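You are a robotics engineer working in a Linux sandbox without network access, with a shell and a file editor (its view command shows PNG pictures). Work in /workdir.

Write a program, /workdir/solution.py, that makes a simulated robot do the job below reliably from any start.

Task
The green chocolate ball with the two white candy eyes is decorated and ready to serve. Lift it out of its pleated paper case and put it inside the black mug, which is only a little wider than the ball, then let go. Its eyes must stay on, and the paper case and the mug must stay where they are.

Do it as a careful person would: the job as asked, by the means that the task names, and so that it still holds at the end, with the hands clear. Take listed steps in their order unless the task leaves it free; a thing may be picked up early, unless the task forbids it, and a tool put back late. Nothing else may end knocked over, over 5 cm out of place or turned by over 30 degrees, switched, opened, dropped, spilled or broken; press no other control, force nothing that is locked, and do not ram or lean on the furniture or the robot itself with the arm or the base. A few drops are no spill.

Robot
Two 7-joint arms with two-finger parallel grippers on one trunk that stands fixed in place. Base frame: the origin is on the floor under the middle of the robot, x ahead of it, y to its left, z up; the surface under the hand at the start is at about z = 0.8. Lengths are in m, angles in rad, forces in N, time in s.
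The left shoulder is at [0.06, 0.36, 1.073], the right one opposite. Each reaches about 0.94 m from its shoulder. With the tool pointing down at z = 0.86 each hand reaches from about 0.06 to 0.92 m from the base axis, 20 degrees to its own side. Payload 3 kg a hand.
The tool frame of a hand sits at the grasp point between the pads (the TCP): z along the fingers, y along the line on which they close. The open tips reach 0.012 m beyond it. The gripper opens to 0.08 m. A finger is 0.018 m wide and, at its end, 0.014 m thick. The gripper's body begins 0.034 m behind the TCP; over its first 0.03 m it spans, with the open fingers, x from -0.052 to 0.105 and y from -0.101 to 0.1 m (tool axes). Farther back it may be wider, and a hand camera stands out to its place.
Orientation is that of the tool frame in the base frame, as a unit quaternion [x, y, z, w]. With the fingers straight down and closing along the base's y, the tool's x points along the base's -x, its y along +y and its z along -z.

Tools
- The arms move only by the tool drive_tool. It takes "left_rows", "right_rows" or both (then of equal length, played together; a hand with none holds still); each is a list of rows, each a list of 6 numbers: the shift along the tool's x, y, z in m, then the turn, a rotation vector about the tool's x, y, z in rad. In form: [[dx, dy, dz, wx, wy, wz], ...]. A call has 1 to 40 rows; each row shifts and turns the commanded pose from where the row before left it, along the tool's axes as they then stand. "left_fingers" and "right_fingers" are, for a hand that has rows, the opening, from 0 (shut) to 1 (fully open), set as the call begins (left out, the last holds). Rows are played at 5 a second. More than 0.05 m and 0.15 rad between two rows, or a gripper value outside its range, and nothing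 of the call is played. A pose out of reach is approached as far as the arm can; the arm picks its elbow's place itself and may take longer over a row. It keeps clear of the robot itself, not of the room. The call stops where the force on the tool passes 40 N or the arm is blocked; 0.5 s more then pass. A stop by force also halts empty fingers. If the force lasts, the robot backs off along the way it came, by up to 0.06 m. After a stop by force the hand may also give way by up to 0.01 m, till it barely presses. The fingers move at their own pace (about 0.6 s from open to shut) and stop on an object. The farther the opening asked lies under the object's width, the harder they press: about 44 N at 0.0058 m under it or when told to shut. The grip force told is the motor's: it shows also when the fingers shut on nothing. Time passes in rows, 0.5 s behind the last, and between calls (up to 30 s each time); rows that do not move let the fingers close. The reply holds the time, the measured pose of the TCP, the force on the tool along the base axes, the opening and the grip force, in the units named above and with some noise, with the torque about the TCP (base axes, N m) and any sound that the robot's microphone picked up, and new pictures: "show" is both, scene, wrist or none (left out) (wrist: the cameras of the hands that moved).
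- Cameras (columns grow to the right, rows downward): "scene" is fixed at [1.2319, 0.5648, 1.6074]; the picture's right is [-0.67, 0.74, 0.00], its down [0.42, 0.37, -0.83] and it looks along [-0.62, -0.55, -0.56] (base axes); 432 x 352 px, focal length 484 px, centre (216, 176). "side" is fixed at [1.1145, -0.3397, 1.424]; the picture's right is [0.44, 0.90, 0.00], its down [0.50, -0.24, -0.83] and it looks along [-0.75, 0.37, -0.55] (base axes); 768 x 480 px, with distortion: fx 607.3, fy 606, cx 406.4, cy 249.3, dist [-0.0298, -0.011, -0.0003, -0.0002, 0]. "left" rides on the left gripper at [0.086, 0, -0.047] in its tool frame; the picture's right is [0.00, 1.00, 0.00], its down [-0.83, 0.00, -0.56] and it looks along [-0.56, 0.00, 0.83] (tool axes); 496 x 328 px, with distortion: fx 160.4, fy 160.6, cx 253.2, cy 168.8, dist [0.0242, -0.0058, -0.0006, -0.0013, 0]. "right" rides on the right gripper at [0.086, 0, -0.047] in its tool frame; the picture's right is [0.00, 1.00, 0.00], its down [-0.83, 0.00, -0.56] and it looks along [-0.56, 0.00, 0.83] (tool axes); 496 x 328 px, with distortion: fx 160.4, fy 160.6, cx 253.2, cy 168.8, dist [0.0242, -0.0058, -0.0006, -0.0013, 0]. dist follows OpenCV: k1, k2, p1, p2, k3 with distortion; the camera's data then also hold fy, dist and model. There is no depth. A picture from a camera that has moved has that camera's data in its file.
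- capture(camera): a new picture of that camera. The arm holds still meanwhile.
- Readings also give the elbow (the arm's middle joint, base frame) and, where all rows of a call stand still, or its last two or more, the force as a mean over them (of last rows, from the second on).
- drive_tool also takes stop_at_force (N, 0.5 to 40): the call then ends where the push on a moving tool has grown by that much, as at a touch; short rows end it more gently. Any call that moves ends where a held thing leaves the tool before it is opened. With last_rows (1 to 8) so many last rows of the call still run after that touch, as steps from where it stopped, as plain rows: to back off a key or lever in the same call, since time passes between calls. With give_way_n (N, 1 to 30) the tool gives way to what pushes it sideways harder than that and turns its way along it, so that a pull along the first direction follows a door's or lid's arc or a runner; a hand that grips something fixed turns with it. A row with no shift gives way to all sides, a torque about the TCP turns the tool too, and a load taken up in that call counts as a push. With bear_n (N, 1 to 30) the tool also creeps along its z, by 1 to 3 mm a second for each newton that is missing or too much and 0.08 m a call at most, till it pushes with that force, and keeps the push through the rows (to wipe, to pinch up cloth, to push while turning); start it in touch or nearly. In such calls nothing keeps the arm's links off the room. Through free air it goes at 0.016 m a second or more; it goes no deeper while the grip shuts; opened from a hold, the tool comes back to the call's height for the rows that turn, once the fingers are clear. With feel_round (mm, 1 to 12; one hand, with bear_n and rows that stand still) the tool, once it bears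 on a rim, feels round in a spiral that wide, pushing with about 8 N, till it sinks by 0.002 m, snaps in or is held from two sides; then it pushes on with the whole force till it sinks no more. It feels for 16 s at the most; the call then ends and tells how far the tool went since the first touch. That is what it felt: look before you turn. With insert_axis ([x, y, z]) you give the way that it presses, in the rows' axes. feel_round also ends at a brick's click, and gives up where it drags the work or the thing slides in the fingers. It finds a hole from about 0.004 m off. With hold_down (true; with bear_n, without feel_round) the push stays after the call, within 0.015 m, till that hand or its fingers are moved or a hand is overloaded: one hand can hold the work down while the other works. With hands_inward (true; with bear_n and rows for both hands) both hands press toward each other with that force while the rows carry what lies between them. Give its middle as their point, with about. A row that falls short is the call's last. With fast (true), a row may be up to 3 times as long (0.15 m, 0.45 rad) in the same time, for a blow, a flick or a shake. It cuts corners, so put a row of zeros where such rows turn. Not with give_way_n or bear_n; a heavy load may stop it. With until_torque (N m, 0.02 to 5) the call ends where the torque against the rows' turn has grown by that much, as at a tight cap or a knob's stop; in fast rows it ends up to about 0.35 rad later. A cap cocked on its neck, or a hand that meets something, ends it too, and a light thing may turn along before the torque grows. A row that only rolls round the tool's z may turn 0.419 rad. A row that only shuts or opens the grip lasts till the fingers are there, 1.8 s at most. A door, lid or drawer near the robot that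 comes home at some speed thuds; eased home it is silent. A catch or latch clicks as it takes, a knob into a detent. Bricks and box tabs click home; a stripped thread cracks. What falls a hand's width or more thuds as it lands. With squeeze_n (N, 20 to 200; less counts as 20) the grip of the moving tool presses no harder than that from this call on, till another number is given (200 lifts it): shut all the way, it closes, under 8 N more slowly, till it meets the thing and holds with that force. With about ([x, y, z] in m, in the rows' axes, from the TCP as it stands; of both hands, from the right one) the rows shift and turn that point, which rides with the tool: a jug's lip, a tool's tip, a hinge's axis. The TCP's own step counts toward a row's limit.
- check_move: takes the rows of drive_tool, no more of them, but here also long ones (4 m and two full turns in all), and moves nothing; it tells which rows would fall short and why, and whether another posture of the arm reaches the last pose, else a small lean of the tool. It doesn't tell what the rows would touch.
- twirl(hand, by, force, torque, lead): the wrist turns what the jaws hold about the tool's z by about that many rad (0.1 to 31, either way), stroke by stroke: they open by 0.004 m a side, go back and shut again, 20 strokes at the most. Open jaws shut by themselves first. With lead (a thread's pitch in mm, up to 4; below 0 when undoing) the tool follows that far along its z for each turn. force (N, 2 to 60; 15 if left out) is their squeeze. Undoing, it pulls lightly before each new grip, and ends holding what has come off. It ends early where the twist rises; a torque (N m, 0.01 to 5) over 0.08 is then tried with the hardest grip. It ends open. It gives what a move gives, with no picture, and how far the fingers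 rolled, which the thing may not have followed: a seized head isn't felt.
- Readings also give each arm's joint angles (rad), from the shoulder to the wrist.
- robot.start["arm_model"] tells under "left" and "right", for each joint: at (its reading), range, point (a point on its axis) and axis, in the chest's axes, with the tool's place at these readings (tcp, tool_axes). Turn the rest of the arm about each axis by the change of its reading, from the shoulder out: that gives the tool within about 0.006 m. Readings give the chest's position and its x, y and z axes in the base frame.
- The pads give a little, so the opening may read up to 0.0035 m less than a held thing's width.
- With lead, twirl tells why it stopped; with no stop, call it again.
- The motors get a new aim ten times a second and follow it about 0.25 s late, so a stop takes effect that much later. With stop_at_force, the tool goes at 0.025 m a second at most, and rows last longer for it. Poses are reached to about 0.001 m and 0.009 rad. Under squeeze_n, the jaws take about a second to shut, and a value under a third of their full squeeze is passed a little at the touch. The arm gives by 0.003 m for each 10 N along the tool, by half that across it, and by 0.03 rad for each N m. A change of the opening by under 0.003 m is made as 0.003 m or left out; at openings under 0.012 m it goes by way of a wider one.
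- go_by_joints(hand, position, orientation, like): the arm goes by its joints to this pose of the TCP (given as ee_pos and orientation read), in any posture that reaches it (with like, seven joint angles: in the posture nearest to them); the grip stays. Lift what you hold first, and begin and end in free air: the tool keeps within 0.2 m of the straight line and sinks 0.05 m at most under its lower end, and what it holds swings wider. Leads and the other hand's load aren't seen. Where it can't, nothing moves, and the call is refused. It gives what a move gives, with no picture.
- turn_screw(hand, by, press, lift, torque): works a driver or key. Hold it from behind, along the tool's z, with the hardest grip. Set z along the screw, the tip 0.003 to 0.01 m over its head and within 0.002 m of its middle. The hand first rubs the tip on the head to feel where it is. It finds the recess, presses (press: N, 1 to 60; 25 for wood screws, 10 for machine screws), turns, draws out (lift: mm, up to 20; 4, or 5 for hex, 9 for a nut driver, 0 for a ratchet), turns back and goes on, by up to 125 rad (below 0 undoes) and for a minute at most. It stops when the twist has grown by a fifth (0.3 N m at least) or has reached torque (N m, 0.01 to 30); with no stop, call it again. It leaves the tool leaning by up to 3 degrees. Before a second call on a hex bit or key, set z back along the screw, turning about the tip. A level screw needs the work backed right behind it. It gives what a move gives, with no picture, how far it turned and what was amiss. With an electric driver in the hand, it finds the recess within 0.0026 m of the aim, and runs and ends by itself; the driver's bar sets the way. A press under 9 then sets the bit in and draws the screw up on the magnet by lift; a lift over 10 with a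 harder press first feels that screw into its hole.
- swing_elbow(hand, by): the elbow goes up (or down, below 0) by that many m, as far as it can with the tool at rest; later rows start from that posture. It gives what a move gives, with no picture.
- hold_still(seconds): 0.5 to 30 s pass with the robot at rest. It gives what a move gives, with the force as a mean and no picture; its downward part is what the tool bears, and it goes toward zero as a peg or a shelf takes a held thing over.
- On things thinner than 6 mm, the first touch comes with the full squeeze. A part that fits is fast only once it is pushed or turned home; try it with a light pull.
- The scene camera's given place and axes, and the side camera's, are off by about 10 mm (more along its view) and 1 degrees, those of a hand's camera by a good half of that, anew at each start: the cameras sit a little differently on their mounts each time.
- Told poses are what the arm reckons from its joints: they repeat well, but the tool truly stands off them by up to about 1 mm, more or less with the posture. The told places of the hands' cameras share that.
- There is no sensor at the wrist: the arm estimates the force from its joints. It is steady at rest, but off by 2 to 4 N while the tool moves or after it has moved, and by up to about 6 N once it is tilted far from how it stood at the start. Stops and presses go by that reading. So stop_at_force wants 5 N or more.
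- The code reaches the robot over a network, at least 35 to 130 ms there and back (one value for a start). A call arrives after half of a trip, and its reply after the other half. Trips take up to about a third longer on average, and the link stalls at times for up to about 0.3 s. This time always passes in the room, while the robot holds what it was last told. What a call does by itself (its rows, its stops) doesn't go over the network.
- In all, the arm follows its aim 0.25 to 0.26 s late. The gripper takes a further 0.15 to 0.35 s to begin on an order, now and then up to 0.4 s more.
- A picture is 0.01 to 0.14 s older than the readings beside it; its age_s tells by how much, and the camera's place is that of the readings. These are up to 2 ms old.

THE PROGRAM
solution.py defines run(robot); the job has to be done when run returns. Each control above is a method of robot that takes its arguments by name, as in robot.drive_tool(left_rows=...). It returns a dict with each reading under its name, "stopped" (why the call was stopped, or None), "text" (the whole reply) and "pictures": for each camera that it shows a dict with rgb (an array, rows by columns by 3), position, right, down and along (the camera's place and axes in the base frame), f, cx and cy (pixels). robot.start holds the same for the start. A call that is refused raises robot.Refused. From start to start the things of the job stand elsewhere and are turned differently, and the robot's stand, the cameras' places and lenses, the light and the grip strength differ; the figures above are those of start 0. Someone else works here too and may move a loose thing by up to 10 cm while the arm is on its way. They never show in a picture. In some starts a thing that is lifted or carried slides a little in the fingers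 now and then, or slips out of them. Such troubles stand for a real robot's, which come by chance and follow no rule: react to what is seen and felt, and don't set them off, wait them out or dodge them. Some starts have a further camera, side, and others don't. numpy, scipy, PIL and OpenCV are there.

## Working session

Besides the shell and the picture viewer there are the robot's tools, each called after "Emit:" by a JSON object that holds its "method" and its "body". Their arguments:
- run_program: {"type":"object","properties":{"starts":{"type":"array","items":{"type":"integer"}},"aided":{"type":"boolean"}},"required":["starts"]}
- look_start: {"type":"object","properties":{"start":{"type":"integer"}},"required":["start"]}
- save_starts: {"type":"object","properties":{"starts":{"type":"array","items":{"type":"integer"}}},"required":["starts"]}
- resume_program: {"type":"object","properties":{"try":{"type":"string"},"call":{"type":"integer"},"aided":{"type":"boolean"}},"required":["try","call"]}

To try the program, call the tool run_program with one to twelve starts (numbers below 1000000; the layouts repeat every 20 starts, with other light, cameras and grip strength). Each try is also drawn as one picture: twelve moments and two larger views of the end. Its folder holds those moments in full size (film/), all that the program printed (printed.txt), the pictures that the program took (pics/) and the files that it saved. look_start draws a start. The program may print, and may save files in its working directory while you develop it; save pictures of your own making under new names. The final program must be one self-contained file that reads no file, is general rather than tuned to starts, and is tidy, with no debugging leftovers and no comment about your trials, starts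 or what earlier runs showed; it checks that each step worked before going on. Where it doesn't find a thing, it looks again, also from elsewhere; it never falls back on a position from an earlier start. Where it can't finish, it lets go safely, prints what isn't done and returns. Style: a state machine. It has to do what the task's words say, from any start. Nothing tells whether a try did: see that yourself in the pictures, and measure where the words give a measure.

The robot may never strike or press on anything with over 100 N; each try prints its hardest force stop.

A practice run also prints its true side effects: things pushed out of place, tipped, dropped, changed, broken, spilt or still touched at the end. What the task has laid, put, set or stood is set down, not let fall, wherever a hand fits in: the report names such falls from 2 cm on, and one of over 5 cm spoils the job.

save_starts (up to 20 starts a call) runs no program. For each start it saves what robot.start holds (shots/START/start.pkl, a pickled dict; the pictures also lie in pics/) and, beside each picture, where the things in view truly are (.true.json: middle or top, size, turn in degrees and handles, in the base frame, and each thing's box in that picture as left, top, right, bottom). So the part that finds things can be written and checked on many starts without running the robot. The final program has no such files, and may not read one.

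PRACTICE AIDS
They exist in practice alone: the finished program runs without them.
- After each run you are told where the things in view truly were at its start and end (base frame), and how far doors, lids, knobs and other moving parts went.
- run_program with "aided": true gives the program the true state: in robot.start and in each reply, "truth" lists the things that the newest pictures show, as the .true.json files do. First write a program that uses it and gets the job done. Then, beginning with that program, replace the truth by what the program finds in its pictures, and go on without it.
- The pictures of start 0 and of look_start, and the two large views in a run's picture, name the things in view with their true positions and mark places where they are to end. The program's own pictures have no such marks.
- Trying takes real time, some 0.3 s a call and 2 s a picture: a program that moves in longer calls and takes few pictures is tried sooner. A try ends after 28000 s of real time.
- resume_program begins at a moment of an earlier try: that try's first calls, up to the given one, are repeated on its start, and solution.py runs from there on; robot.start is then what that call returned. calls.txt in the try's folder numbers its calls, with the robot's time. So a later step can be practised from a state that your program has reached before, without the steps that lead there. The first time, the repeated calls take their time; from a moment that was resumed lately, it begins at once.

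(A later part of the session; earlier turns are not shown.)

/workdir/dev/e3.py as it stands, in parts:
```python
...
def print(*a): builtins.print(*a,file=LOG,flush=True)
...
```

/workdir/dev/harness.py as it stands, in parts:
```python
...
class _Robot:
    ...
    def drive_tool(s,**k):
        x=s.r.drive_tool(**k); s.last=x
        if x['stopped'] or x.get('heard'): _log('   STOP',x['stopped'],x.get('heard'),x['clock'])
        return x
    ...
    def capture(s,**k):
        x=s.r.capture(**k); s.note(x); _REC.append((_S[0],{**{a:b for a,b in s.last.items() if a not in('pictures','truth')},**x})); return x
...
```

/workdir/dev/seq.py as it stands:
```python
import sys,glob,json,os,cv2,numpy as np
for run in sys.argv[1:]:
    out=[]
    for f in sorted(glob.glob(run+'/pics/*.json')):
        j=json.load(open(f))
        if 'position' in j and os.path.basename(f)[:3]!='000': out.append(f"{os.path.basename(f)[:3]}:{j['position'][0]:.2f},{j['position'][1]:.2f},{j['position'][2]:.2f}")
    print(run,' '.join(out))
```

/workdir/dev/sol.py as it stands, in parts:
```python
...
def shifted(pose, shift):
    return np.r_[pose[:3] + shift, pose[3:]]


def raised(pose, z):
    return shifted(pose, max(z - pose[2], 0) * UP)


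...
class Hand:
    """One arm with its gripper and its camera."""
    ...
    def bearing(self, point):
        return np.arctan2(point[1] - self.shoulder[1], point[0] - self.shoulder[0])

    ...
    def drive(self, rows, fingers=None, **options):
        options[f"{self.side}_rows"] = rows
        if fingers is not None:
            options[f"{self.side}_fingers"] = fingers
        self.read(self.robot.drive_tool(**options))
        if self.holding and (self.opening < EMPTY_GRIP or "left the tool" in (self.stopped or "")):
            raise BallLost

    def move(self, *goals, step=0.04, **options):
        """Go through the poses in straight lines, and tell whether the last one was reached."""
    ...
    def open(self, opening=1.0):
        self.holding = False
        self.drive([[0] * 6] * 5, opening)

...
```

Emit:
{"method": "run_program", "body": {"starts": [30000,31001,32002,33003,34004,35005,36006,37007,38008,39009], "aided": false}}

```text
start 30000: the program ran to its end; ended at 59 s after 32 calls; force stops 0; side effects: none; picture: runs/031_start30000/film.png
truly, at the start (base frame, m): chocolate bomb with eyes middle [0.762, 0.053, 0.833], turned -90.0 degrees; mug middle [0.509, -0.055, 0.847], turned -176.0 degrees; round piping nozzle middle [0.622, -0.394, 0.814], turned -4.0 degrees; left eye of the bomb middle [0.756, 0.059, 0.866], turned -79.0 degrees; grass piping nozzle middle [0.701, -0.394, 0.814], turned -177.0 degrees; short flameless candle middle [0.798, -0.188, 0.875], turned -50.0 degrees; round-tip piping bag middle [0.619, -0.488, 0.82]; right eye of the bomb middle [0.763, 0.043, 0.866], turned -116.0 degrees; skeleton hand ornament middle [0.748, 0.217, 0.821], turned -90.0 degrees; grass-tip piping bag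 middle [0.702, -0.488, 0.821]; paper case of the bomb with eyes middle [0.762, 0.05, 0.815], turned -70.0 degrees; eye dish middle [0.805, -0.41, 0.807], turned -90.0 degrees
truly, at the end (base frame, m): chocolate bomb with eyes middle [0.528, -0.054, 0.839], turned -81.0 degrees; mug middle [0.509, -0.055, 0.847], turned -176.0 degrees; right eye of the bomb middle [0.531, -0.063, 0.872], turned -108.0 degrees; left eye of the bomb middle [0.521, -0.049, 0.872], turned -70.0 degrees; short flameless candle middle [0.798, -0.188, 0.875], turned -50.0 degrees; paper case of the bomb with eyes middle [0.762, 0.051, 0.815], turned -70.0 degrees; skull stopper middle [0.906, -0.122, 0.945], turned -108.0 degrees; food brush middle [0.833, 0.02, 0.842], turned -111.0 degrees; small bowl middle [0.817, -0.006, 0.82], turned -90.0 degrees; bat stopper middle [0.909, 0.003, 0.934], turned -95.0 degrees; potion bottle middle [0.906, -0.122, 0.864], turned -108.0 degrees; round piping nozzle middle [0.622, -0.394, 0.814], turned -4.0 degrees; potion bottle middle [0.909, 0.003, 0.858], turned -95.0 degrees; grass piping nozzle middle [0.701, -0.394, 0.814], turned -177.0 degrees; string lights middle [0.861, 0.078, 0.81]; lace cloth middle [0.887, 0.08, 0.8], its own corners [[0.588, 0.48, 0.8], [0.588, -0.32, 0.8], [1.185, -0.32, 0.8], [1.185, 0.48, 0.8]], 100% lying open
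The ball is in the mug.

start 31001: the program ran to its end; ended at 57 s after 33 calls; force stops 0; side effects: none; picture: runs/031_start31001/film.png
truly, at the start (base frame, m): chocolate bomb with eyes middle [0.812, 0.053, 0.833], turned -90.0 degrees; mug middle [0.551, 0.01, 0.847], turned -8.0 degrees; round piping nozzle middle [0.672, -0.394, 0.814], turned -4.0 degrees; round-tip piping bag middle [0.669, -0.488, 0.82]; grass piping nozzle middle [0.751, -0.394, 0.814], turned -177.0 degrees; short flameless candle middle [0.848, -0.188, 0.875], turned -50.0 degrees
truly, at the end (base frame, m): chocolate bomb with eyes middle [0.534, 0.013, 0.839], turned -87.0 degrees; mug middle [0.55, 0.011, 0.847], turned -8.0 degrees; right eye of the bomb middle [0.522, 0.026, 0.868], turned -106.0 degrees; left eye of the bomb middle [0.514, 0.036, 0.855], turned -78.0 degrees; paper case of the bomb with eyes middle [0.813, 0.05, 0.815], turned -70.0 degrees; short flameless candle middle [0.848, -0.188, 0.875], turned -50.0 degrees; food brush middle [0.883, 0.02, 0.842], turned -111.0 degrees; small bowl middle [0.867, -0.006, 0.82], turned -90.0 degrees; bat stopper middle [0.959, 0.003, 0.934], turned -95.0 degrees; skull stopper middle [0.956, -0.122, 0.945], turned -108.0 degrees; skeleton hand ornament middle [0.798, 0.217, 0.821], turned -90.0 degrees; string lights middle [0.911, 0.078, 0.81]; potion bottle middle [0.959, 0.003, 0.858], turned -95.0 degrees; potion bottle middle [0.956, -0.122, 0.864], turned -108.0 degrees; lace cloth middle [0.937, 0.08, 0.8], its own corners [[0.638, 0.48, 0.8], [0.638, -0.32, 0.8], [1.235, -0.32, 0.8], [1.235, 0.48, 0.8]], 100% lying open
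The ball is in the mug.

start 32002: the program ran to its end; ended at 58 s after 32 calls; force stops 0; side effects: none; picture: runs/031_start32002/film.png
truly, at the start (base frame, m): chocolate bomb with eyes middle [0.812, 0.053, 0.833], turned -90.0 degrees; mug middle [0.528, 0.006, 0.847], turned 113.0 degrees; skeleton hand ornament middle [0.798, 0.217, 0.821], turned -90.0 degrees; left eye of the bomb middle [0.806, 0.059, 0.866], turned -79.0 degrees; right eye of the bomb middle [0.813, 0.043, 0.866], turned -116.0 degrees; short flameless candle middle [0.848, -0.188, 0.875], turned -50.0 degrees; round piping nozzle middle [0.672, -0.394, 0.814], turned -4.0 degrees; paper case of the bomb with eyes middle [0.812, 0.05, 0.815], turned -70.0 degrees; grass piping nozzle middle [0.751, -0.394, 0.814], turned -177.0 degrees; round-tip piping bag middle [0.669, -0.488, 0.82]; resin skull middle [0.984, 0.262, 0.875], turned -50.0 degrees; food brush middle [0.883, 0.02, 0.842], turned -111.0 degrees; skull stopper middle [0.956, -0.122, 0.945], turned -108.0 degrees; bat stopper middle [0.959, 0.003, 0.934], turned -95.0 degrees
truly, at the end (base frame, m): chocolate bomb with eyes middle [0.533, -0.01, 0.839], turned -85.0 degrees; mug middle [0.528, 0.006, 0.847], turned 113.0 degrees; right eye of the bomb middle [0.515, -0.013, 0.868], turned -97.0 degrees; left eye of the bomb middle [0.507, 0.0, 0.86], turned -84.0 degrees; paper case of the bomb with eyes middle [0.812, 0.05, 0.815], turned -70.0 degrees; short flameless candle middle [0.848, -0.188, 0.875], turned -50.0 degrees; food brush middle [0.883, 0.02, 0.842], turned -111.0 degrees; small bowl middle [0.867, -0.006, 0.82], turned -90.0 degrees; skull stopper middle [0.956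, -0.122, 0.945], turned -108.0 degrees; bat stopper middle [0.959, 0.003, 0.934], turned -95.0 degrees; skeleton hand ornament middle [0.798, 0.217, 0.821], turned -90.0 degrees; string lights middle [0.911, 0.078, 0.81]; potion bottle middle [0.956, -0.122, 0.864], turned -108.0 degrees; potion bottle middle [0.959, 0.003, 0.858], turned -95.0 degrees; round piping nozzle middle [0.672, -0.394, 0.814], turned -4.0 degrees
The ball is in the mug.

start 33003: the program ran to its end; ended at 57 s after 32 calls; force stops 0; side effects: none; picture: runs/031_start33003/film.png
truly, at the start (base frame, m): chocolate bomb with eyes middle [0.762, 0.053, 0.833], turned -90.0 degrees; mug middle [0.413, 0.022, 0.847], turned -42.0 degrees; short flameless candle middle [0.798, -0.188, 0.875], turned -50.0 degrees; round piping nozzle middle [0.622, -0.394, 0.814], turned -4.0 degrees; grass piping nozzle middle [0.701, -0.394, 0.814], turned -177.0 degrees; skull stopper middle [0.906, -0.122, 0.945], turned -108.0 degrees; right eye of the bomb middle [0.763, 0.043, 0.866], turned -116.0 degrees; left eye of the bomb middle [0.756, 0.059, 0.866], turned -79.0 degrees; skeleton hand ornament middle [0.748, 0.217, 0.821], turned -90.0 degrees; round-tip piping bag middle [0.619, -0.488, 0.82]; small bowl middle [0.817, -0.006, 0.82], turned -90.0 degrees; food brush middle [0.833, 0.02, 0.842], turned -111.0 degrees; paper case of the bomb with eyes middle [0.762, 0.05, 0.815], turned -70.0 degrees; grass-tip piping bag middle [0.702, -0.488, 0.821]; bat stopper middle [0.909, 0.003, 0.934], turned -95.0 degrees; potion bottle middle [0.906, -0.122, 0.864], turned -108.0 degrees
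truly, at the end (base frame, m): chocolate bomb with eyes middle [0.401, 0.032, 0.839], turned -84.0 degrees; mug middle [0.413, 0.022, 0.847], turned -42.0 degrees; right eye of the bomb middle [0.404, 0.023, 0.872], turned -110.0 degrees; left eye of the bomb middle [0.394, 0.038, 0.872], turned -73.0 degrees; paper case of the bomb with eyes middle [0.762, 0.05, 0.815], turned -70.0 degrees; short flameless candle middle [0.798, -0.188, 0.875], turned -50.0 degrees; food brush middle [0.833, 0.02, 0.842], turned -111.0 degrees; small bowl middle [0.817, -0.006, 0.82], turned -90.0 degrees
The ball is in the mug.

start 34004: the program ran to its end; ended at 56 s after 33 calls; force stops 0; side effects: none; picture: runs/031_start34004/film.png
truly, at the start (base frame, m): chocolate bomb with eyes middle [0.811, 0.053, 0.833], turned -90.0 degrees; mug middle [0.552, -0.179, 0.847], turned -118.0 degrees; left eye of the bomb middle [0.805, 0.06, 0.866], turned -79.0 degrees; skeleton hand ornament middle [0.798, 0.218, 0.821], turned -90.0 degrees; right eye of the bomb middle [0.813, 0.044, 0.866], turned -116.0 degrees; round piping nozzle middle [0.672, -0.394, 0.814], turned -4.0 degrees; short flameless candle middle [0.848, -0.188, 0.875], turned -50.0 degrees; grass piping nozzle middle [0.751, -0.394, 0.814], turned -177.0 degrees; round-tip piping bag middle [0.669, -0.488, 0.82]; paper case of the bomb with eyes middle [0.812, 0.05, 0.815], turned -70.0 degrees
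truly, at the end (base frame, m): chocolate bomb with eyes middle [0.56, -0.163, 0.839], turned -134.0 degrees; mug middle [0.551, -0.179, 0.847], turned -118.0 degrees; right eye of the bomb middle [0.538, -0.155, 0.864], turned -144.0 degrees; left eye of the bomb middle [0.545, -0.139, 0.859], turned -135.0 degrees; short flameless candle middle [0.848, -0.188, 0.875], turned -50.0 degrees; round piping nozzle middle [0.672, -0.394, 0.814], turned -4.0 degrees; grass piping nozzle middle [0.751, -0.394, 0.814], turned -177.0 degrees; round-tip piping bag middle [0.669, -0.488, 0.82]; skull stopper middle [0.956, -0.122, 0.945], turned -108.0 degrees; grass-tip piping bag middle [0.752, -0.488, 0.821]; small bowl middle [0.867, -0.006, 0.82], turned -90.0 degrees; paper case of the bomb with eyes middle [0.811, 0.051, 0.815], turned -70.0 degrees; food brush middle [0.883, 0.02, 0.842], turned -111.0 degrees; eye dish middle [0.855, -0.41, 0.807], turned -90.0 degrees; potion bottle middle [0.956, -0.122, 0.864], turned -108.0 degrees; bat stopper middle [0.959, 0.003, 0.934], turned -95.0 degrees
The ball is in the mug.

start 35005: the program ran to its end; ended at 260 s after 136 calls; force stops 0; side effects: none; picture: runs/031_start35005/film.png
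truly, at the start (base frame, m): chocolate bomb with eyes middle [0.762, 0.053, 0.833], turned -90.0 degrees; mug middle [0.388, 0.019, 0.847], turned 20.0 degrees; left eye of the bomb middle [0.756, 0.059, 0.866], turned -79.0 degrees; skeleton hand ornament middle [0.748, 0.217, 0.821], turned -90.0 degrees; right eye of the bomb middle [0.763, 0.043, 0.866], turned -116.0 degrees; short flameless candle middle [0.798, -0.188, 0.875], turned -50.0 degrees; round piping nozzle middle [0.622, -0.394, 0.814], turned -4.0 degrees; paper case of the bomb with eyes middle [0.762, 0.05, 0.815], turned -70.0 degrees
truly, at the end (base frame, m): chocolate bomb with eyes middle [0.37, 0.014, 0.839], turned -63.0 degrees; mug middle [0.388, 0.019, 0.847], turned 20.0 degrees; right eye of the bomb middle [0.365, -0.016, 0.825], turned -28.0 degrees; left eye of the bomb middle [0.366, -0.005, 0.811], turned -82.0 degrees; paper case of the bomb with eyes middle [0.761, 0.048, 0.815], turned -71.0 degrees
The ball is in the mug.

start 36006: the program ran to its end; ended at 102 s after 54 calls; force stops 0; side effects: none; picture: runs/031_start36006/film.png
truly, at the start (base frame, m): chocolate bomb with eyes middle [0.812, 0.103, 0.833], turned -90.0 degrees; mug middle [0.584, -0.151, 0.847], turned -77.0 degrees; round piping nozzle middle [0.672, -0.344, 0.814], turned -4.0 degrees; round-tip piping bag middle [0.669, -0.438, 0.82]; grass piping nozzle middle [0.751, -0.344, 0.814], turned -177.0 degrees; grass-tip piping bag middle [0.752, -0.438, 0.821]; short flameless candle middle [0.848, -0.138, 0.875], turned -50.0 degrees; left eye of the bomb middle [0.806, 0.109, 0.866], turned -79.0 degrees; candy eye middle [0.831, -0.348, 0.806],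 turned 40.0 degrees; right eye of the bomb middle [0.813, 0.093, 0.866], turned -116.0 degrees; candy eye middle [0.84, -0.361, 0.806], turned 50.0 degrees; candy eye middle [0.851, -0.34, 0.806], turned -170.0 degrees; candy eye middle [0.843, -0.379, 0.806], turned -100.0 degrees; candy eye middle [0.855, -0.366, 0.806], turned -90.0 degrees; eye dish middle [0.855, -0.36, 0.807], turned -90.0 degrees; candy eye middle [0.866, -0.332, 0.806], turned 180.0 degrees
truly, at the end (base frame, m): chocolate bomb with eyes middle [0.582, -0.133, 0.839], turned -104.0 degrees; mug middle [0.584, -0.151, 0.847], turned -77.0 degrees; right eye of the bomb middle [0.581, -0.142, 0.872], turned -130.0 degrees; left eye of the bomb middle [0.577, -0.125, 0.872], turned -93.0 degrees; short flameless candle middle [0.848, -0.138, 0.875], turned -50.0 degrees; round piping nozzle middle [0.672, -0.344, 0.814], turned -4.0 degrees; grass piping nozzle middle [0.751, -0.344, 0.814], turned -177.0 degrees; round-tip piping bag middle [0.669, -0.438, 0.82]; skull stopper middle [0.956, -0.072, 0.945], turned -108.0 degrees; candy eye middle [0.831, -0.348, 0.806], turned 40.0 degrees; candy eye middle [0.851, -0.34, 0.806], turned -170.0 degrees; grass-tip piping bag middle [0.752, -0.438, 0.821]; candy eye middle [0.84, -0.361, 0.806], turned 50.0 degrees; candy eye middle [0.866, -0.332, 0.806], turned 180.0 degrees; candy eye middle [0.863, -0.352, 0.806], turned -20.0 degrees; eye dish middle [0.855, -0.36, 0.807], turned -90.0 degrees
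The ball is in the mug.

start 37007: the program ran to its end; ended at 148 s after 82 calls; force stops 0; side effects: black mug was pushed out of place; picture: runs/031_start37007/film.png
truly, at the start (base frame, m): chocolate bomb with eyes middle [0.761, 0.053, 0.833], turned -90.0 degrees; mug middle [0.416, -0.251, 0.847], turned -111.0 degrees; right eye of the bomb middle [0.763, 0.044, 0.866], turned -116.0 degrees; skeleton hand ornament middle [0.748, 0.218, 0.821], turned -90.0 degrees; bat stopper middle [0.909, 0.003, 0.934], turned -95.0 degrees; paper case of the bomb with eyes middle [0.762, 0.05, 0.815], turned -70.0 degrees; round piping nozzle middle [0.622, -0.394, 0.814], turned -4.0 degrees; food brush middle [0.833, 0.02, 0.842], turned -111.0 degrees; short flameless candle middle [0.798, -0.188, 0.875], turned -50.0 degrees; tall flameless candle middle [0.959, 0.115, 0.895], turned -90.0 degrees; grass piping nozzle middle [0.701, -0.394, 0.814], turned -177.0 degrees; resin skull middle [0.934, 0.262, 0.875], turned -50.0 degrees; round-tip piping bag middle [0.619, -0.488, 0.82]; small bowl middle [0.817, -0.006, 0.82], turned -90.0 degrees; string lights middle [0.861, 0.078, 0.81]
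truly, at the end (base frame, m): chocolate bomb with eyes middle [0.421, -0.294, 0.843], turned 28.0 degrees; mug middle [0.417, -0.313, 0.847], turned -109.0 degrees; right eye of the bomb middle [0.43, -0.3, 0.81], turned 57.0 degrees; round piping nozzle middle [0.622, -0.394, 0.814], turned -4.0 degrees; round-tip piping bag middle [0.619, -0.488, 0.82]; grass piping nozzle middle [0.701, -0.394, 0.814], turned -177.0 degrees; grass-tip piping bag middle [0.702, -0.488, 0.821]; short flameless candle middle [0.798, -0.188, 0.875], turned -50.0 degrees; candy eye middle [0.781, -0.398, 0.806], turned 40.0 degrees; candy eye middle [0.801, -0.39, 0.806], turned -170.0 degrees
The ball is in the mug.

start 38008: the program ran to its end; ended at 98 s after 56 calls; force stops 0; side effects: none; picture: runs/031_start38008/film.png
truly, at the start (base frame, m): chocolate bomb with eyes middle [0.711, 0.003, 0.833], turned -90.0 degrees; mug middle [0.326, -0.05, 0.847], turned -68.0 degrees; skull stopper middle [0.856, -0.172, 0.945], turned -108.0 degrees; short flameless candle middle [0.748, -0.238, 0.875], turned -50.0 degrees; skeleton hand ornament middle [0.698, 0.167, 0.821], turned -90.0 degrees; bat stopper middle [0.859, -0.047, 0.934], turned -95.0 degrees; potion bottle middle [0.856, -0.172, 0.864], turned -108.0 degrees; left eye of the bomb middle [0.705, 0.009, 0.866], turned -79.0 degrees; right eye of the bomb middle [0.713, -0.007, 0.866], turned -116.0 degrees; raven stopper middle [0.957, -0.115, 0.954], turned -98.0 degrees; remote off button middle [0.616, 0.52, 0.815], slid to -0.0 (shut 0.0, open 0.002); grass piping nozzle middle [0.651, -0.444, 0.814], turned -177.0 degrees; remote on button middle [0.651, 0.52, 0.815], slid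 to -0.0 (shut 0.0, open 0.002); round piping nozzle middle [0.572, -0.444, 0.814], turned -4.0 degrees; food brush middle [0.783, -0.03, 0.842], turned -111.0 degrees; candle remote middle [0.63, 0.52, 0.807], turned -90.0 degrees
truly, at the end (base frame, m): chocolate bomb with eyes middle [0.321, -0.033, 0.839], turned 82.0 degrees; mug middle [0.326, -0.05, 0.847], turned -68.0 degrees; right eye of the bomb middle [0.348, -0.026, 0.82], turned 110.0 degrees; left eye of the bomb middle [0.341, -0.041, 0.812], turned 65.0 degrees; round-tip piping bag middle [0.569, -0.538, 0.82]; paper case of the bomb with eyes middle [0.712, 0.0, 0.815], turned -70.0 degrees
truly, parts that move: remote off button slides from 0 (shut) to 2 (open) mm: -0 at the start, -0 to -0 on the way, -0 at the end; remote on button slides from 0 (shut) to 2 (open) mm: -0 at the start, -0 to -0 on the way, -0 at the end
The ball is in the mug.

start 39009: the program ran to its end; ended at 102 s after 55 calls; force stops 0; side effects: none; picture: runs/031_start39009/film.png
truly, at the start (base frame, m): chocolate bomb with eyes middle [0.711, 0.053, 0.833], turned -90.0 degrees; mug middle [0.317, -0.247, 0.847], turned -100.0 degrees; left eye of the bomb middle [0.705, 0.06, 0.866], turned -79.0 degrees; right eye of the bomb middle [0.713, 0.044, 0.866], turned -116.0 degrees; skeleton hand ornament middle [0.698, 0.218, 0.821], turned -90.0 degrees; round piping nozzle middle [0.572, -0.394, 0.814], turned -4.0 degrees; paper case of the bomb with eyes middle [0.712, 0.05, 0.815], turned -70.0 degrees; round-tip piping bag middle [0.569, -0.488, 0.82]; food brush middle [0.783, 0.02, 0.842], turned -111.0 degrees; grass piping nozzle middle [0.651, -0.394, 0.814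], turned -177.0 degrees; small bowl middle [0.767, -0.006, 0.82], turned -90.0 degrees; bat stopper middle [0.859, 0.003, 0.934], turned -95.0 degrees; grass-tip piping bag middle [0.652, -0.488, 0.821]; string lights middle [0.811, 0.078, 0.81]; short flameless candle middle [0.748, -0.188, 0.875], turned -50.0 degrees; lace cloth middle [0.836, 0.08, 0.8], its own corners [[0.538, 0.48, 0.8], [0.538, -0.32, 0.8], [1.135, -0.32, 0.8], [1.135, 0.48, 0.8]], 100% lying open
truly, at the end (base frame, m): chocolate bomb with eyes middle [0.319, -0.228, 0.839], turned -98.0 degrees; mug middle [0.317, -0.247, 0.847], turned -100.0 degrees; right eye of the bomb middle [0.319, -0.238, 0.872], turned -124.0 degrees; left eye of the bomb middle [0.314, -0.221, 0.872], turned -87.0 degrees; round piping nozzle middle [0.572, -0.394, 0.814], turned -4.0 degrees; round-tip piping bag middle [0.569, -0.488, 0.82]; grass piping nozzle middle [0.651, -0.394, 0.814], turned -177.0 degrees; grass-tip piping bag middle [0.652, -0.488, 0.821]
truly, parts that move: right table drawer slides from 0 (shut) to 360 (open) mm: 0 at the start, 0 to 0 on the way, 0 at the end
The ball is in the mug.
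```

```bash
cd /workdir; for s in 35005 36006 37007 38008 39009; do python dev/seq.py runs/031_start$s; done; cat runs/031_start37007/printed.txt; cat runs/031_start37007/calls.txt | tr '\n' ';' | sed 's/drive_tool/d/g; s/capture/c/g; s/ s / /g'; cat dev/mont2.py
```

```text
runs/031_start35005 004:0.33,-0.00,1.22 006:0.58,-0.10,1.16 009:0.52,0.16,1.12 011:0.77,0.29,1.13 014:0.78,0.07,1.12 017:0.86,-0.02,1.13 020:0.36,0.03,1.11 022:0.70,0.11,1.02 025:0.70,0.11,0.94 034:0.36,0.03,1.11 037:0.58,-0.11,1.16 039:0.53,0.16,1.12 042:0.78,0.28,1.13 044:0.79,0.06,1.12 047:0.86,-0.03,1.13 050:0.70,0.11,1.02 052:0.70,0.11,0.94 057:0.70,0.11,0.94 060:0.54,0.10,0.94 067:0.37,-0.09,1.16 070:0.35,0.18,1.12 072:0.62,0.27,1.13 075:0.60,0.05,1.12 077:0.66,-0.05,1.13 080:0.52,0.08,1.02 082:0.38,-0.09,1.16 086:0.36,0.18,1.12 089:0.62,0.27,1.13 092:0.60,0.05,1.12 094:0.66,-0.05,1.13 098:0.51,0.04,1.02 100:0.51,0.04,0.94 104:0.38,-0.09,1.16 107:0.36,0.18,1.12 111:0.63,0.27,1.13 114:0.61,0.05,1.12 116:0.67,-0.05,1.13 120:0.55,0.10,1.02 122:0.55,0.10,0.94 128:0.50,0.10,0.94 133:0.36,0.03,1.11 136:0.21,-0.09,1.16 138:0.25,0.19,1.12 141:0.53,0.22,1.13 143:0.47,0.01,1.12 147:0.51,-0.09,1.13 151:0.47,-0.04,1.03 153:0.44,-0.01,0.97 157:0.44,-0.01,0.97 160:0.32,0.08,1.00 164:0.36,0.03,1.11
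runs/031_start36006 004:0.33,-0.00,1.22 006:0.62,-0.07,1.16 009:0.54,0.19,1.12 011:0.79,0.34,1.13 014:0.81,0.12,1.12 017:0.89,0.04,1.13 020:0.55,-0.11,1.10 022:0.74,0.16,1.02 025:0.74,0.16,0.94 030:0.74,0.16,0.94 032:0.63,0.05,0.94 040:0.49,-0.14,1.16 042:0.46,0.13,1.12 045:0.72,0.23,1.13 047:0.71,0.01,1.12 050:0.77,-0.08,1.13 053:0.63,0.04,1.02 055:0.63,0.03,0.94 060:0.63,0.04,0.94 063:0.52,-0.07,1.00 068:0.56,-0.11,1.10
runs/031_start37007 003:0.33,-0.00,1.22 006:0.56,-0.10,1.16 008:0.51,0.16,1.12 011:0.76,0.29,1.13 013:0.77,0.07,1.12 017:0.84,-0.02,1.13 020:0.41,-0.22,1.10 022:0.71,0.11,1.02 025:0.71,0.12,0.94 030:0.71,0.12,0.94 032:0.53,-0.03,0.94 040:0.36,-0.18,1.16 043:0.38,0.09,1.12 045:0.66,0.14,1.13 048:0.60,-0.08,1.12 050:0.65,-0.18,1.13 053:0.53,-0.04,1.02 055:0.53,-0.04,0.94 062:0.49,-0.07,0.94 068:0.41,-0.22,1.11 070:0.40,-0.25,1.10 072:0.40,-0.25,1.10 075:0.19,-0.24,1.16 077:0.29,0.01,1.12 080:0.57,-0.02,1.13 082:0.46,-0.21,1.12 085:0.47,-0.32,1.13 088:0.44,-0.06,0.95 090:0.44,-0.09,0.89 095:0.44,-0.09,0.89 098:0.38,-0.22,1.00 102:0.40,-0.25,1.10
runs/031_start38008 003:0.34,-0.00,1.21 006:0.56,-0.18,1.16 010:0.53,0.09,1.12 014:0.79,0.19,1.13 016:0.78,-0.04,1.12 020:0.84,-0.13,1.13 023:0.32,-0.01,1.10 025:0.66,0.07,1.02 028:0.66,0.07,0.94 033:0.66,0.07,0.94 035:0.49,0.06,0.94 041:0.31,-0.02,1.10 044:0.21,-0.12,1.16 047:0.26,0.14,1.12 049:0.54,0.16,1.13 052:0.46,-0.05,1.12 054:0.49,-0.16,1.13 057:0.53,-0.05,1.01 059:0.53,-0.04,0.94 064:0.53,-0.04,0.94 070:0.31,-0.02,1.10
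runs/031_start39009 003:0.33,-0.00,1.22 006:0.52,-0.09,1.16 008:0.47,0.18,1.12 011:0.72,0.30,1.13 013:0.73,0.08,1.12 016:0.80,-0.01,1.13 019:0.31,-0.21,1.11 021:0.69,0.13,1.02 024:0.69,0.13,0.94 029:0.69,0.14,0.94 031:0.50,-0.00,0.95 038:0.31,-0.21,1.10 040:0.24,-0.17,1.16 043:0.30,0.10,1.12 045:0.58,0.11,1.13 048:0.50,-0.10,1.12 050:0.53,-0.20,1.13 053:0.44,-0.04,1.02 055:0.44,-0.04,0.94 062:0.41,-0.05,0.94 064:0.29,-0.15,1.00 070:0.31,-0.21,1.10
The ball is in the mug.
1 2.4 d;2 4.6 d;3 4.7 c;4 6.9 d;5 7.0 c;6 9.7 d;7 9.8 c;8 13.5 d;9 13.6 c;10 16.8 d;11 16.9 c;12 19.7 d;13 20.8 swing_elbow;14 20.9 c;15 29.2 d;16 29.2 c;17 33.1 d;18 33.2 c;19 37.0 d;20 37.1 c;21 40.0 d;22 42.4 d;23 44.2 d;24 44.3 c;25 47.3 d;26 47.4 c;27 48.3 d;28 50.8 d;29 52.6 d;30 54.0 d;31 57.3 d;32 57.4 c;33 60.0 d;34 60.3 c;35 63.9 d;36 64.0 c;37 67.3 d;38 67.4 c;39 70.3 d;40 70.4 c;41 78.9 d;42 79.0 c;43 82.8 d;44 83.1 c;45 85.9 d;46 88.3 d;47 90.9 d;48 92.1 d;49 92.2 c;50 94.8 d;51 96.0 d;52 98.5 d;53 100.0 d;54 100.1 c;55 101.6 d;56 101.7 c;57 102.8 d;58 102.9 c;59 106.0 d;60 106.1 c;61 108.7 d;62 108.8 c;63 112.5 d;64 112.6 c;65 115.8 d;66 116.0 c;67 118.8 d;68 118.9 c;69 126.3 d;70 126.4 c;71 130.2 d;72 130.3 c;73 133.0 d;74 135.8 d;75 137.7 d;76 137.8 c;77 141.2 d;78 141.4 c;79 143.9 d;80 146.1 d;81 147.9 d;82 148.0 c;import sys,glob,json,os,cv2,numpy as np
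sys.path.insert(0,'/workdir/dev')
run=sys.argv[1]; ims=[]
for f in sorted(glob.glob(run+'/pics/*.json')):
    j=json.load(open(f))
    if os.path.basename(f)[:3]!='000' and j['position'][2]<float(sys.argv[2]):
        im=cv2.imread(f[:-5]+'.png'); im=np.clip((im/255)**0.6*330,0,255).astype(np.uint8)[90:328,120:390]; im=cv2.resize(im,None,fx=1.2,fy=1.2)
        cv2.putText(im,os.path.basename(f)[:3],(2,14),0,0.5,(255,255,255),1); ims.append(im)
ims=ims[:16]
while len(ims)%4: ims.append(ims[0]*0)
cv2.imwrite('/workdir/v/m2.png',np.vstack([np.hstack(ims[i:i+4]) for i in range(0,len(ims),4)]))
```

View /workdir/runs/031_start37007/film.png

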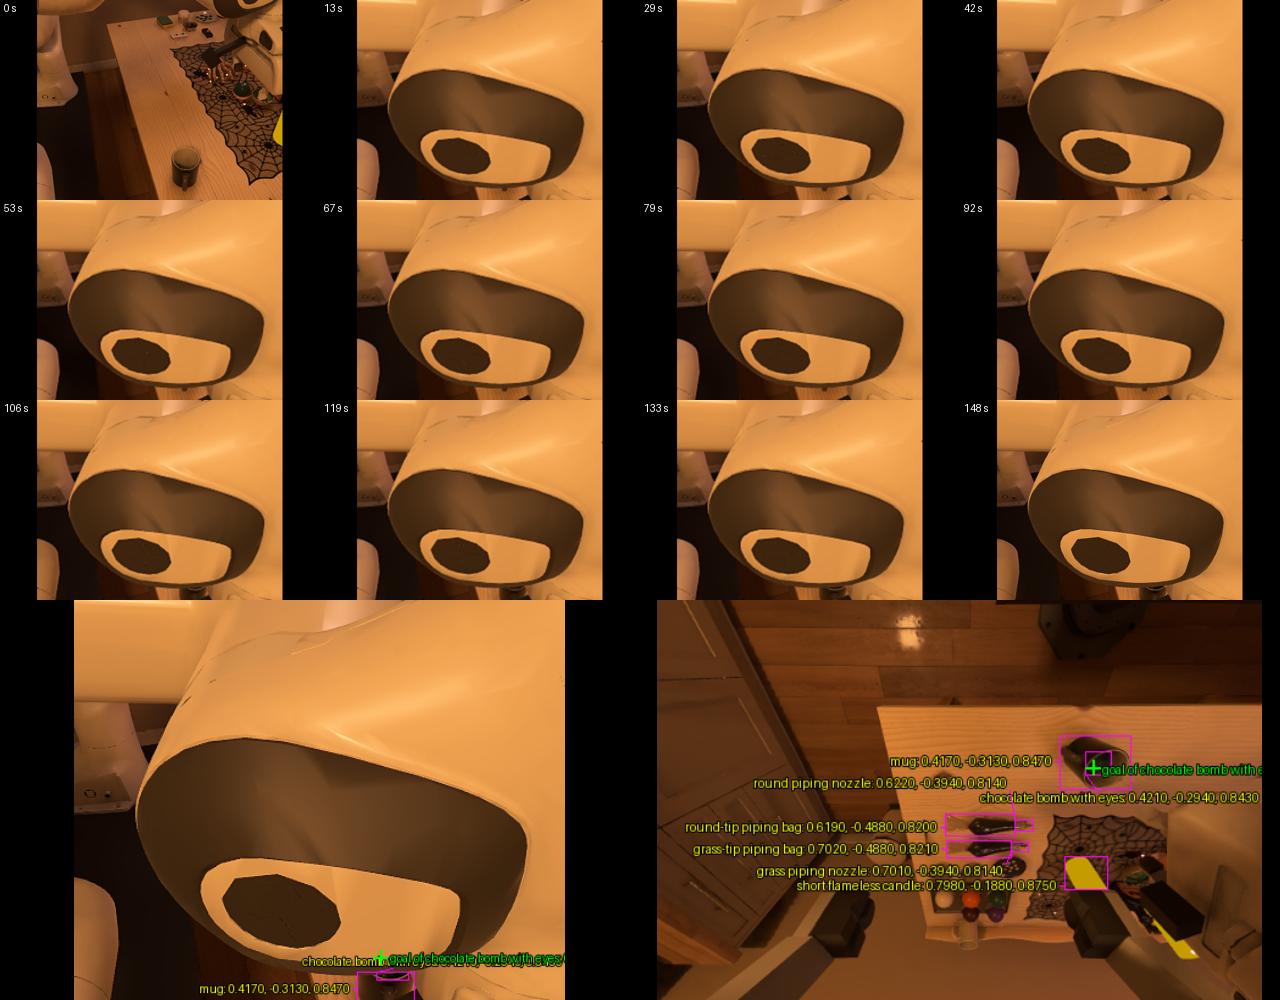

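```bash
cd /workdir; cat > dev/m3.py <<'E'
import sys,glob,cv2,numpy as np
run=sys.argv[1]; ims=[]
for n in sys.argv[2:]:
    f=glob.glob(f'{run}/pics/{int(n):03d}_*.png')[0]; im=np.clip((cv2.imread(f)/255)**0.6*330,0,255).astype(np.uint8); cv2.putText(im,n,(2,14),0,0.5,(255,255,255),1); ims.append(im)
while len(ims)%3: ims.append(ims[0]*0)
cv2.imwrite('/workdir/v/m3.png',np.vstack([np.hstack(ims[i:i+3]) for i in range(0,len(ims),3)]))
E
python dev/m3.py runs/031_start37007 20 32 55 62 68 70 82 90 98
```

```text
(no output)
```

View /workdir/v/m3.png

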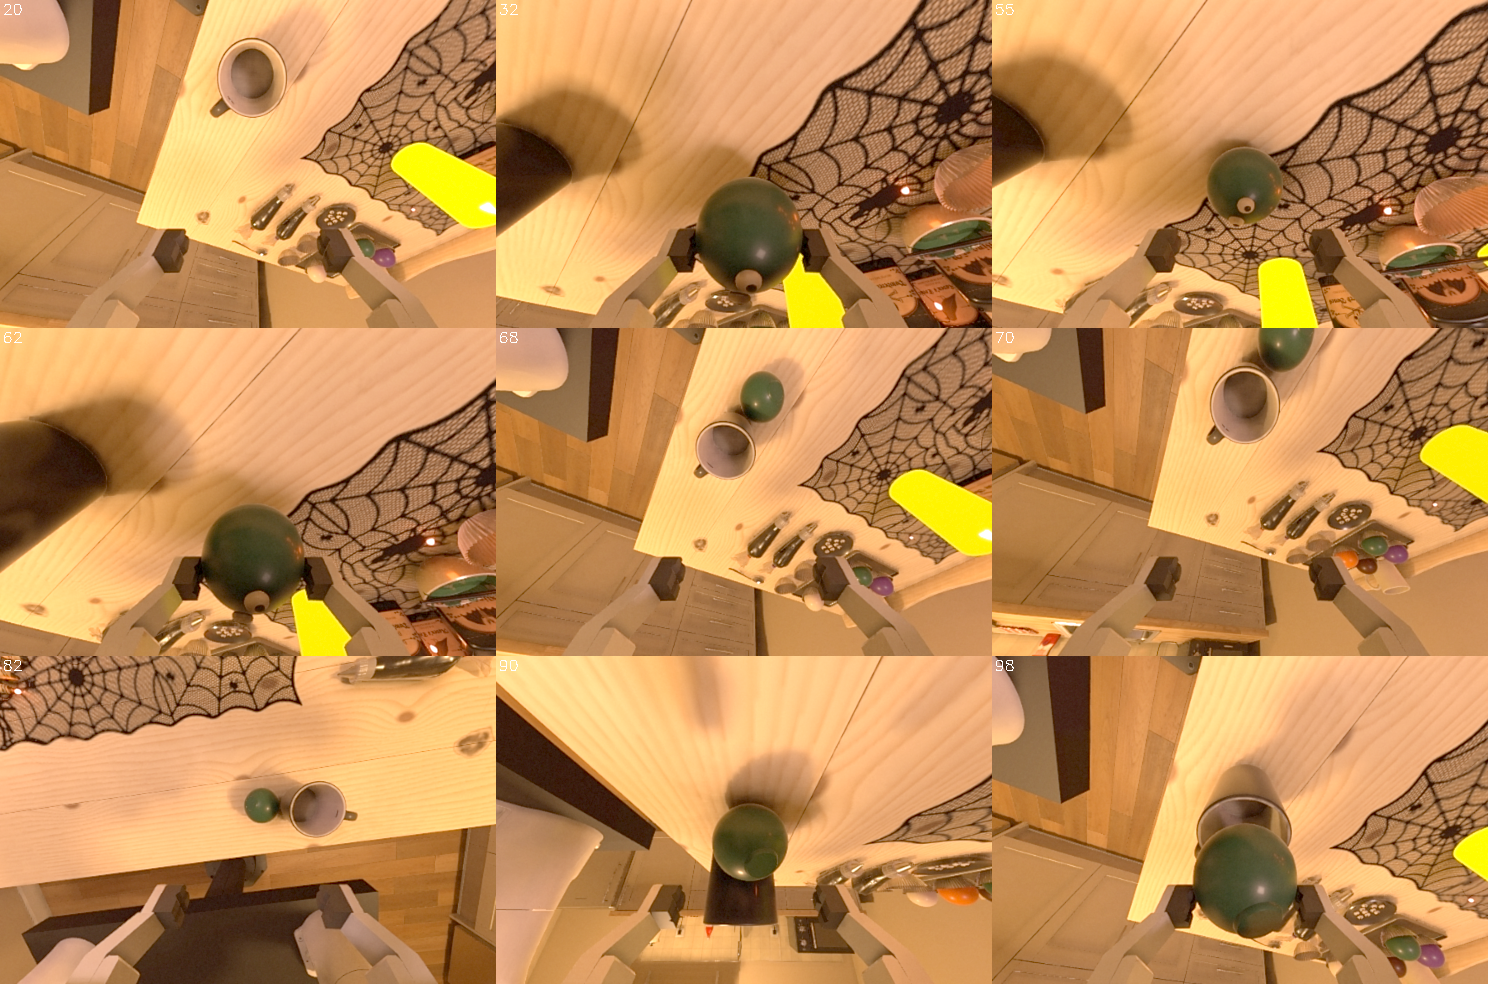

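```bash
cd /workdir; cat > solution.py <<'E'
def run(robot):
    s=robot.start
    print(s.get('text','')[:900])
    def tr(x):
        print(x['clock'] if 'clock' in x else '', [(t['name'][:9],t['centre'],t.get('yaw')) for t in x.get('truth') or [] if t['name'] in('mug','chocolate bomb with eyes')])
    tr(s)
    for c in ('left','scene','right'):
        tr(robot.capture(camera=c))
E
```

```text
(no output)
```

Emit:
{"method": "resume_program", "body": {"try": "runs/031_start37007", "call": 50, "aided": true}}

```text
start 37007: the program ran to its end; ended at 95 s after 3 calls; force stops 0; side effects: black mug was pushed out of place; picture: runs/032_start37007/film.png
truly, at the start (base frame, m): chocolate bomb with eyes middle [0.761, 0.053, 0.833], turned -90.0 degrees; mug middle [0.416, -0.251, 0.847], turned -111.0 degrees; right eye of the bomb middle [0.763, 0.044, 0.866], turned -116.0 degrees; skeleton hand ornament middle [0.748, 0.218, 0.821], turned -90.0 degrees; bat stopper middle [0.909, 0.003, 0.934], turned -95.0 degrees; paper case of the bomb with eyes middle [0.762, 0.05, 0.815], turned -70.0 degrees; round piping nozzle middle [0.622, -0.394, 0.814], turned -4.0 degrees; food brush middle [0.833, 0.02, 0.842], turned -111.0 degrees; short flameless candle middle [0.798, -0.188, 0.875], turned -50.0 degrees; tall flameless candle middle [0.959, 0.115, 0.895], turned -90.0 degrees; grass piping nozzle middle [0.701, -0.394, 0.814], turned -177.0 degrees; resin skull middle [0.934, 0.262, 0.875], turned -50.0 degrees; round-tip piping bag middle [0.619, -0.488, 0.82]; small bowl middle [0.817, -0.006, 0.82], turned -90.0 degrees; string lights middle [0.861, 0.078, 0.81]
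truly, at the end (base frame, m): chocolate bomb with eyes middle [0.438, -0.221, 0.832], turned -7.0 degrees; mug middle [0.417, -0.313, 0.847], turned -109.0 degrees; right eye of the bomb middle [0.435, -0.24, 0.804], turned 24.0 degrees; round piping nozzle middle [0.622, -0.394, 0.814], turned -4.0 degrees; short flameless candle middle [0.798, -0.188, 0.875], turned -50.0 degrees; grass piping nozzle middle [0.701, -0.394, 0.814], turned -177.0 degrees; round-tip piping bag middle [0.619, -0.488, 0.82]; paper case of the bomb with eyes middle [0.762, 0.05, 0.815], turned -70.0 degrees; candy eye middle [0.781, -0.398, 0.806], turned 40.0 degrees; grass-tip piping bag middle [0.702, -0.488, 0.821]; small bowl middle [0.817, -0.006, 0.82], turned -90.0 degrees; candy eye middle [0.801, -0.39, 0.806], turned -170.0 degrees; food brush middle [0.833, 0.02, 0.842], turned -111.0 degrees; candy eye middle [0.816, -0.382, 0.806], turned -180.0 degrees; eye dish middle [0.805, -0.41, 0.807], turned -90.0 degrees; skull stopper middle [0.906, -0.122, 0.945], turned -108.0 degrees
clock: 94.8
left_ee_pos: [0.4817, -0.1849, 0.9648]
left_orientation: [0.426, 0.905, 0.002, 0.001]
left_force: [0.0, -0.9, -1.0]
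left_wrist_torque: [-0.14, 0.05, -0.23]
left_opening: 0.0
left_grasp_force: 15.0
left_joint angles: [1.079, 0.539, -0.201, 1.595, 0.115, 1.019, -0.035]
left_elbow: [0.184, 0.164, 1.3029]
right_ee_pos: [0.3494, -0.5503, 1.2002]
right_orientation: [0.0, 1.0, 0.0, 0.0]
right_force: [-0.3, 0.7, 0.6]
right_wrist_torque: [-0.22, -0.19, -0.03]
right_opening: 0.0801
right_grasp_force: 0.0
right_joint angles: [-0.138, -0.719, -0.318, 2.36, -0.208, 1.478, -0.361]
right_elbow: [-0.091, -0.365, 1.362]
left joints allow a turn about the tool's z of: [3.84, -2.269]
chest position: [-0.0, -0.0001, 1.073]
chest axes: [[1.0, 0.0, 0.0], [0.0, 1.0, 0.0001], [0.0, -0.0001, 1.0]]
stopped in row 10 (left hand): the held thing left the tool; the commanded pose is now the measured one
94.8 [('chocolate', [0.456, -0.209, 0.832], -28.0), ('mug', [0.417, -0.313, 0.847], -109.0)]
 [('chocolate', [0.449, -0.216, 0.832], -13.0), ('mug', [0.417, -0.313, 0.847], -109.0)]
 [('chocolate', [0.442, -0.222, 0.832], -7.0), ('mug', [0.417, -0.313, 0.847], -109.0)]
 [('chocolate', [0.439, -0.221, 0.832], -7.0), ('mug', [0.417, -0.313, 0.847], -109.0)]
```

Emit:
{"method": "resume_program", "body": {"try": "runs/031_start37007", "call": 49, "aided": true}}

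```text
start 37007: the program ran to its end; ended at 93 s after 3 calls; force stops 0; side effects: bomb is still touched; picture: runs/033_start37007/film.png
truly, at the start (base frame, m): chocolate bomb with eyes middle [0.761, 0.053, 0.833], turned -90.0 degrees; mug middle [0.416, -0.251, 0.847], turned -111.0 degrees; right eye of the bomb middle [0.763, 0.044, 0.866], turned -116.0 degrees; skeleton hand ornament middle [0.748, 0.218, 0.821], turned -90.0 degrees; bat stopper middle [0.909, 0.003, 0.934], turned -95.0 degrees; paper case of the bomb with eyes middle [0.762, 0.05, 0.815], turned -70.0 degrees; round piping nozzle middle [0.622, -0.394, 0.814], turned -4.0 degrees; food brush middle [0.833, 0.02, 0.842], turned -111.0 degrees; short flameless candle middle [0.798, -0.188, 0.875], turned -50.0 degrees; tall flameless candle middle [0.959, 0.115, 0.895], turned -90.0 degrees; grass piping nozzle middle [0.701, -0.394, 0.814], turned -177.0 degrees; resin skull middle [0.934, 0.262, 0.875], turned -50.0 degrees; round-tip piping bag middle [0.619, -0.488, 0.82]; small bowl middle [0.817, -0.006, 0.82], turned -90.0 degrees; string lights middle [0.861, 0.078, 0.81]
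truly, at the end (base frame, m): chocolate bomb with eyes middle [0.556, -0.122, 0.874], turned -90.0 degrees; mug middle [0.416, -0.251, 0.847], turned -111.0 degrees; right eye of the bomb middle [0.558, -0.131, 0.907], turned -116.0 degrees; left eye of the bomb middle [0.55, -0.115, 0.907], turned -79.0 degrees; short flameless candle middle [0.798, -0.188, 0.875], turned -50.0 degrees; paper case of the bomb with eyes middle [0.762, 0.05, 0.815], turned -70.0 degrees; small bowl middle [0.817, -0.006, 0.82], turned -90.0 degrees; round piping nozzle middle [0.622, -0.394, 0.814], turned -4.0 degrees; food brush middle [0.833, 0.02, 0.842], turned -111.0 degrees; grass piping nozzle middle [0.701, -0.394, 0.814], turned -177.0 degrees; potion bottle middle [0.906, -0.122, 0.864], turned -108.0 degrees; skull stopper middle [0.906, -0.122, 0.945], turned -108.0 degrees; candy eye middle [0.781, -0.398, 0.806], turned 40.0 degrees; string lights middle [0.861, 0.078, 0.81]; candy eye middle [0.801, -0.39, 0.806], turned -170.0 degrees; bat stopper middle [0.909, 0.003, 0.934], turned -95.0 degrees
taken
92.2 [('chocolate', [0.556, -0.122, 0.874], -90.0), ('mug', [0.416, -0.251, 0.847], -111.0)]
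 [('chocolate', [0.556, -0.122, 0.874], -90.0), ('mug', [0.416, -0.251, 0.847], -111.0)]
 [('chocolate', [0.556, -0.122, 0.874], -90.0), ('mug', [0.416, -0.251, 0.847], -111.0)]
 [('chocolate', [0.556, -0.122, 0.874], -90.0), ('mug', [0.416, -0.251, 0.847], -111.0)]
```

```bash
cd /workdir; cat dev/sol.py > solution.py; cat >> solution.py <<'E'

def run(robot):
    def tr(x):
        print(np.round(h.pose[:3],3),h.opening,h.stopped,[(t['name'][:9],t['centre'],t.get('yaw')) for t in x.get('truth') or [] if t['name'] in('mug','chocolate bomb with eyes')])
    class R:
        pass
    x=robot.drive_tool(left_rows=[[0]*6]); r=R(); r.start=x; r.drive_tool=robot.drive_tool
    h=Hand(r,'left'); tr(robot.capture(camera='left'))
    p=raised(h.pose,0.9648); h.move(p,step=0.02); tr(robot.capture(camera='left'))
    d=np.array([0.423,-0.233,0.9648])-p[:3]
    for k in (0.3,0.5,0.7,0.85,1):
        h.move(shifted(p,k*d),step=0.02); tr(robot.capture(camera='left'))
E
```

```text
(no output)
```

Emit:
{"method": "resume_program", "body": {"try": "runs/031_start37007", "call": 49, "aided": true}}

```text
start 37007: the program ran to its end; ended at 101 s after 14 calls; force stops 0; side effects: bomb is still touched; picture: runs/034_start37007/film.png
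truly, at the start (base frame, m): chocolate bomb with eyes middle [0.761, 0.053, 0.833], turned -90.0 degrees; mug middle [0.416, -0.251, 0.847], turned -111.0 degrees; right eye of the bomb middle [0.763, 0.044, 0.866], turned -116.0 degrees; skeleton hand ornament middle [0.748, 0.218, 0.821], turned -90.0 degrees; bat stopper middle [0.909, 0.003, 0.934], turned -95.0 degrees; paper case of the bomb with eyes middle [0.762, 0.05, 0.815], turned -70.0 degrees; round piping nozzle middle [0.622, -0.394, 0.814], turned -4.0 degrees; food brush middle [0.833, 0.02, 0.842], turned -111.0 degrees; short flameless candle middle [0.798, -0.188, 0.875], turned -50.0 degrees; tall flameless candle middle [0.959, 0.115, 0.895], turned -90.0 degrees; grass piping nozzle middle [0.701, -0.394, 0.814], turned -177.0 degrees; resin skull middle [0.934, 0.262, 0.875], turned -50.0 degrees; round-tip piping bag middle [0.619, -0.488, 0.82]; small bowl middle [0.817, -0.006, 0.82], turned -90.0 degrees; string lights middle [0.861, 0.078, 0.81]
truly, at the end (base frame, m): chocolate bomb with eyes middle [0.423, -0.233, 0.945], turned -90.0 degrees; mug middle [0.416, -0.251, 0.847], turned -111.0 degrees; right eye of the bomb middle [0.425, -0.242, 0.978], turned -116.0 degrees; left eye of the bomb middle [0.417, -0.226, 0.978], turned -79.0 degrees; round piping nozzle middle [0.622, -0.394, 0.814], turned -4.0 degrees; round-tip piping bag middle [0.619, -0.488, 0.82]; grass piping nozzle middle [0.701, -0.394, 0.814], turned -177.0 degrees; short flameless candle middle [0.798, -0.188, 0.875], turned -50.0 degrees; grass-tip piping bag middle [0.702, -0.488, 0.821]; candy eye middle [0.781, -0.398, 0.806], turned 40.0 degrees; candy eye middle [0.801, -0.39, 0.806], turned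 -170.0 degrees; candy eye middle [0.816, -0.382, 0.806], turned -180.0 degrees
[ 0.556 -0.122  0.893] 0.0605 None [('chocolate', [0.556, -0.122, 0.874], -90.0), ('mug', [0.416, -0.251, 0.847], -111.0)]
[ 0.556 -0.122  0.965] 0.0605 None [('chocolate', [0.555, -0.122, 0.946], -90.0), ('mug', [0.416, -0.251, 0.847], -111.0)]
[ 0.517 -0.154  0.964] 0.0605 None [('chocolate', [0.516, -0.154, 0.946], -90.0), ('mug', [0.416, -0.251, 0.847], -111.0)]
[ 0.49  -0.178  0.965] 0.0605 None [('chocolate', [0.49, -0.178, 0.946], -90.0), ('mug', [0.416, -0.251, 0.847], -111.0)]
[ 0.462 -0.2    0.965] 0.0605 None [('chocolate', [0.462, -0.2, 0.946], -90.0), ('mug', [0.416, -0.251, 0.847], -111.0)]
[ 0.443 -0.216  0.965] 0.0605 None [('chocolate', [0.443, -0.216, 0.946], -90.0), ('mug', [0.416, -0.251, 0.847], -111.0)]
[ 0.423 -0.233  0.964] 0.0605 None [('chocolate', [0.423, -0.233, 0.945], -90.0), ('mug', [0.416, -0.251, 0.847], -111.0)]
```

```bash
cd /workdir; cat dev/sol.py > solution.py; cat >> solution.py <<'E'

def run(robot):
    def tr(x):
        print(np.round(h.pose[:4],3),h.opening,h.stopped,[(t['name'][:9],t['centre'],t.get('yaw')) for t in x.get('truth') or [] if t['name'] in('mug','chocolate bomb with eyes')])
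    class R:
        pass
    x=robot.drive_tool(left_rows=[[0]*6]); r=R(); r.start=x; r.drive_tool=robot.drive_tool
    h=Hand(r,'left'); tr(robot.capture(camera='left'))
    p=raised(h.pose,0.9648); g=np.array([0.423,-0.233,0.9648,h.bearing((0.423,-0.233)),0,0])
    h.move(p,g,step=0.02); tr(robot.capture(camera='left'))
    # let the ball fall where it fell before, beside the mug
    if h.opening>0.05:
        h.move(np.r_[0.484,-0.182,g[2:]],step=0.02); tr(robot.capture(camera='left'))
        h.move(np.r_[0.474,-0.191,g[2:]],step=0.02); h.open(); tr(robot.capture(camera='left'))
E
```

```text
(no output)
```

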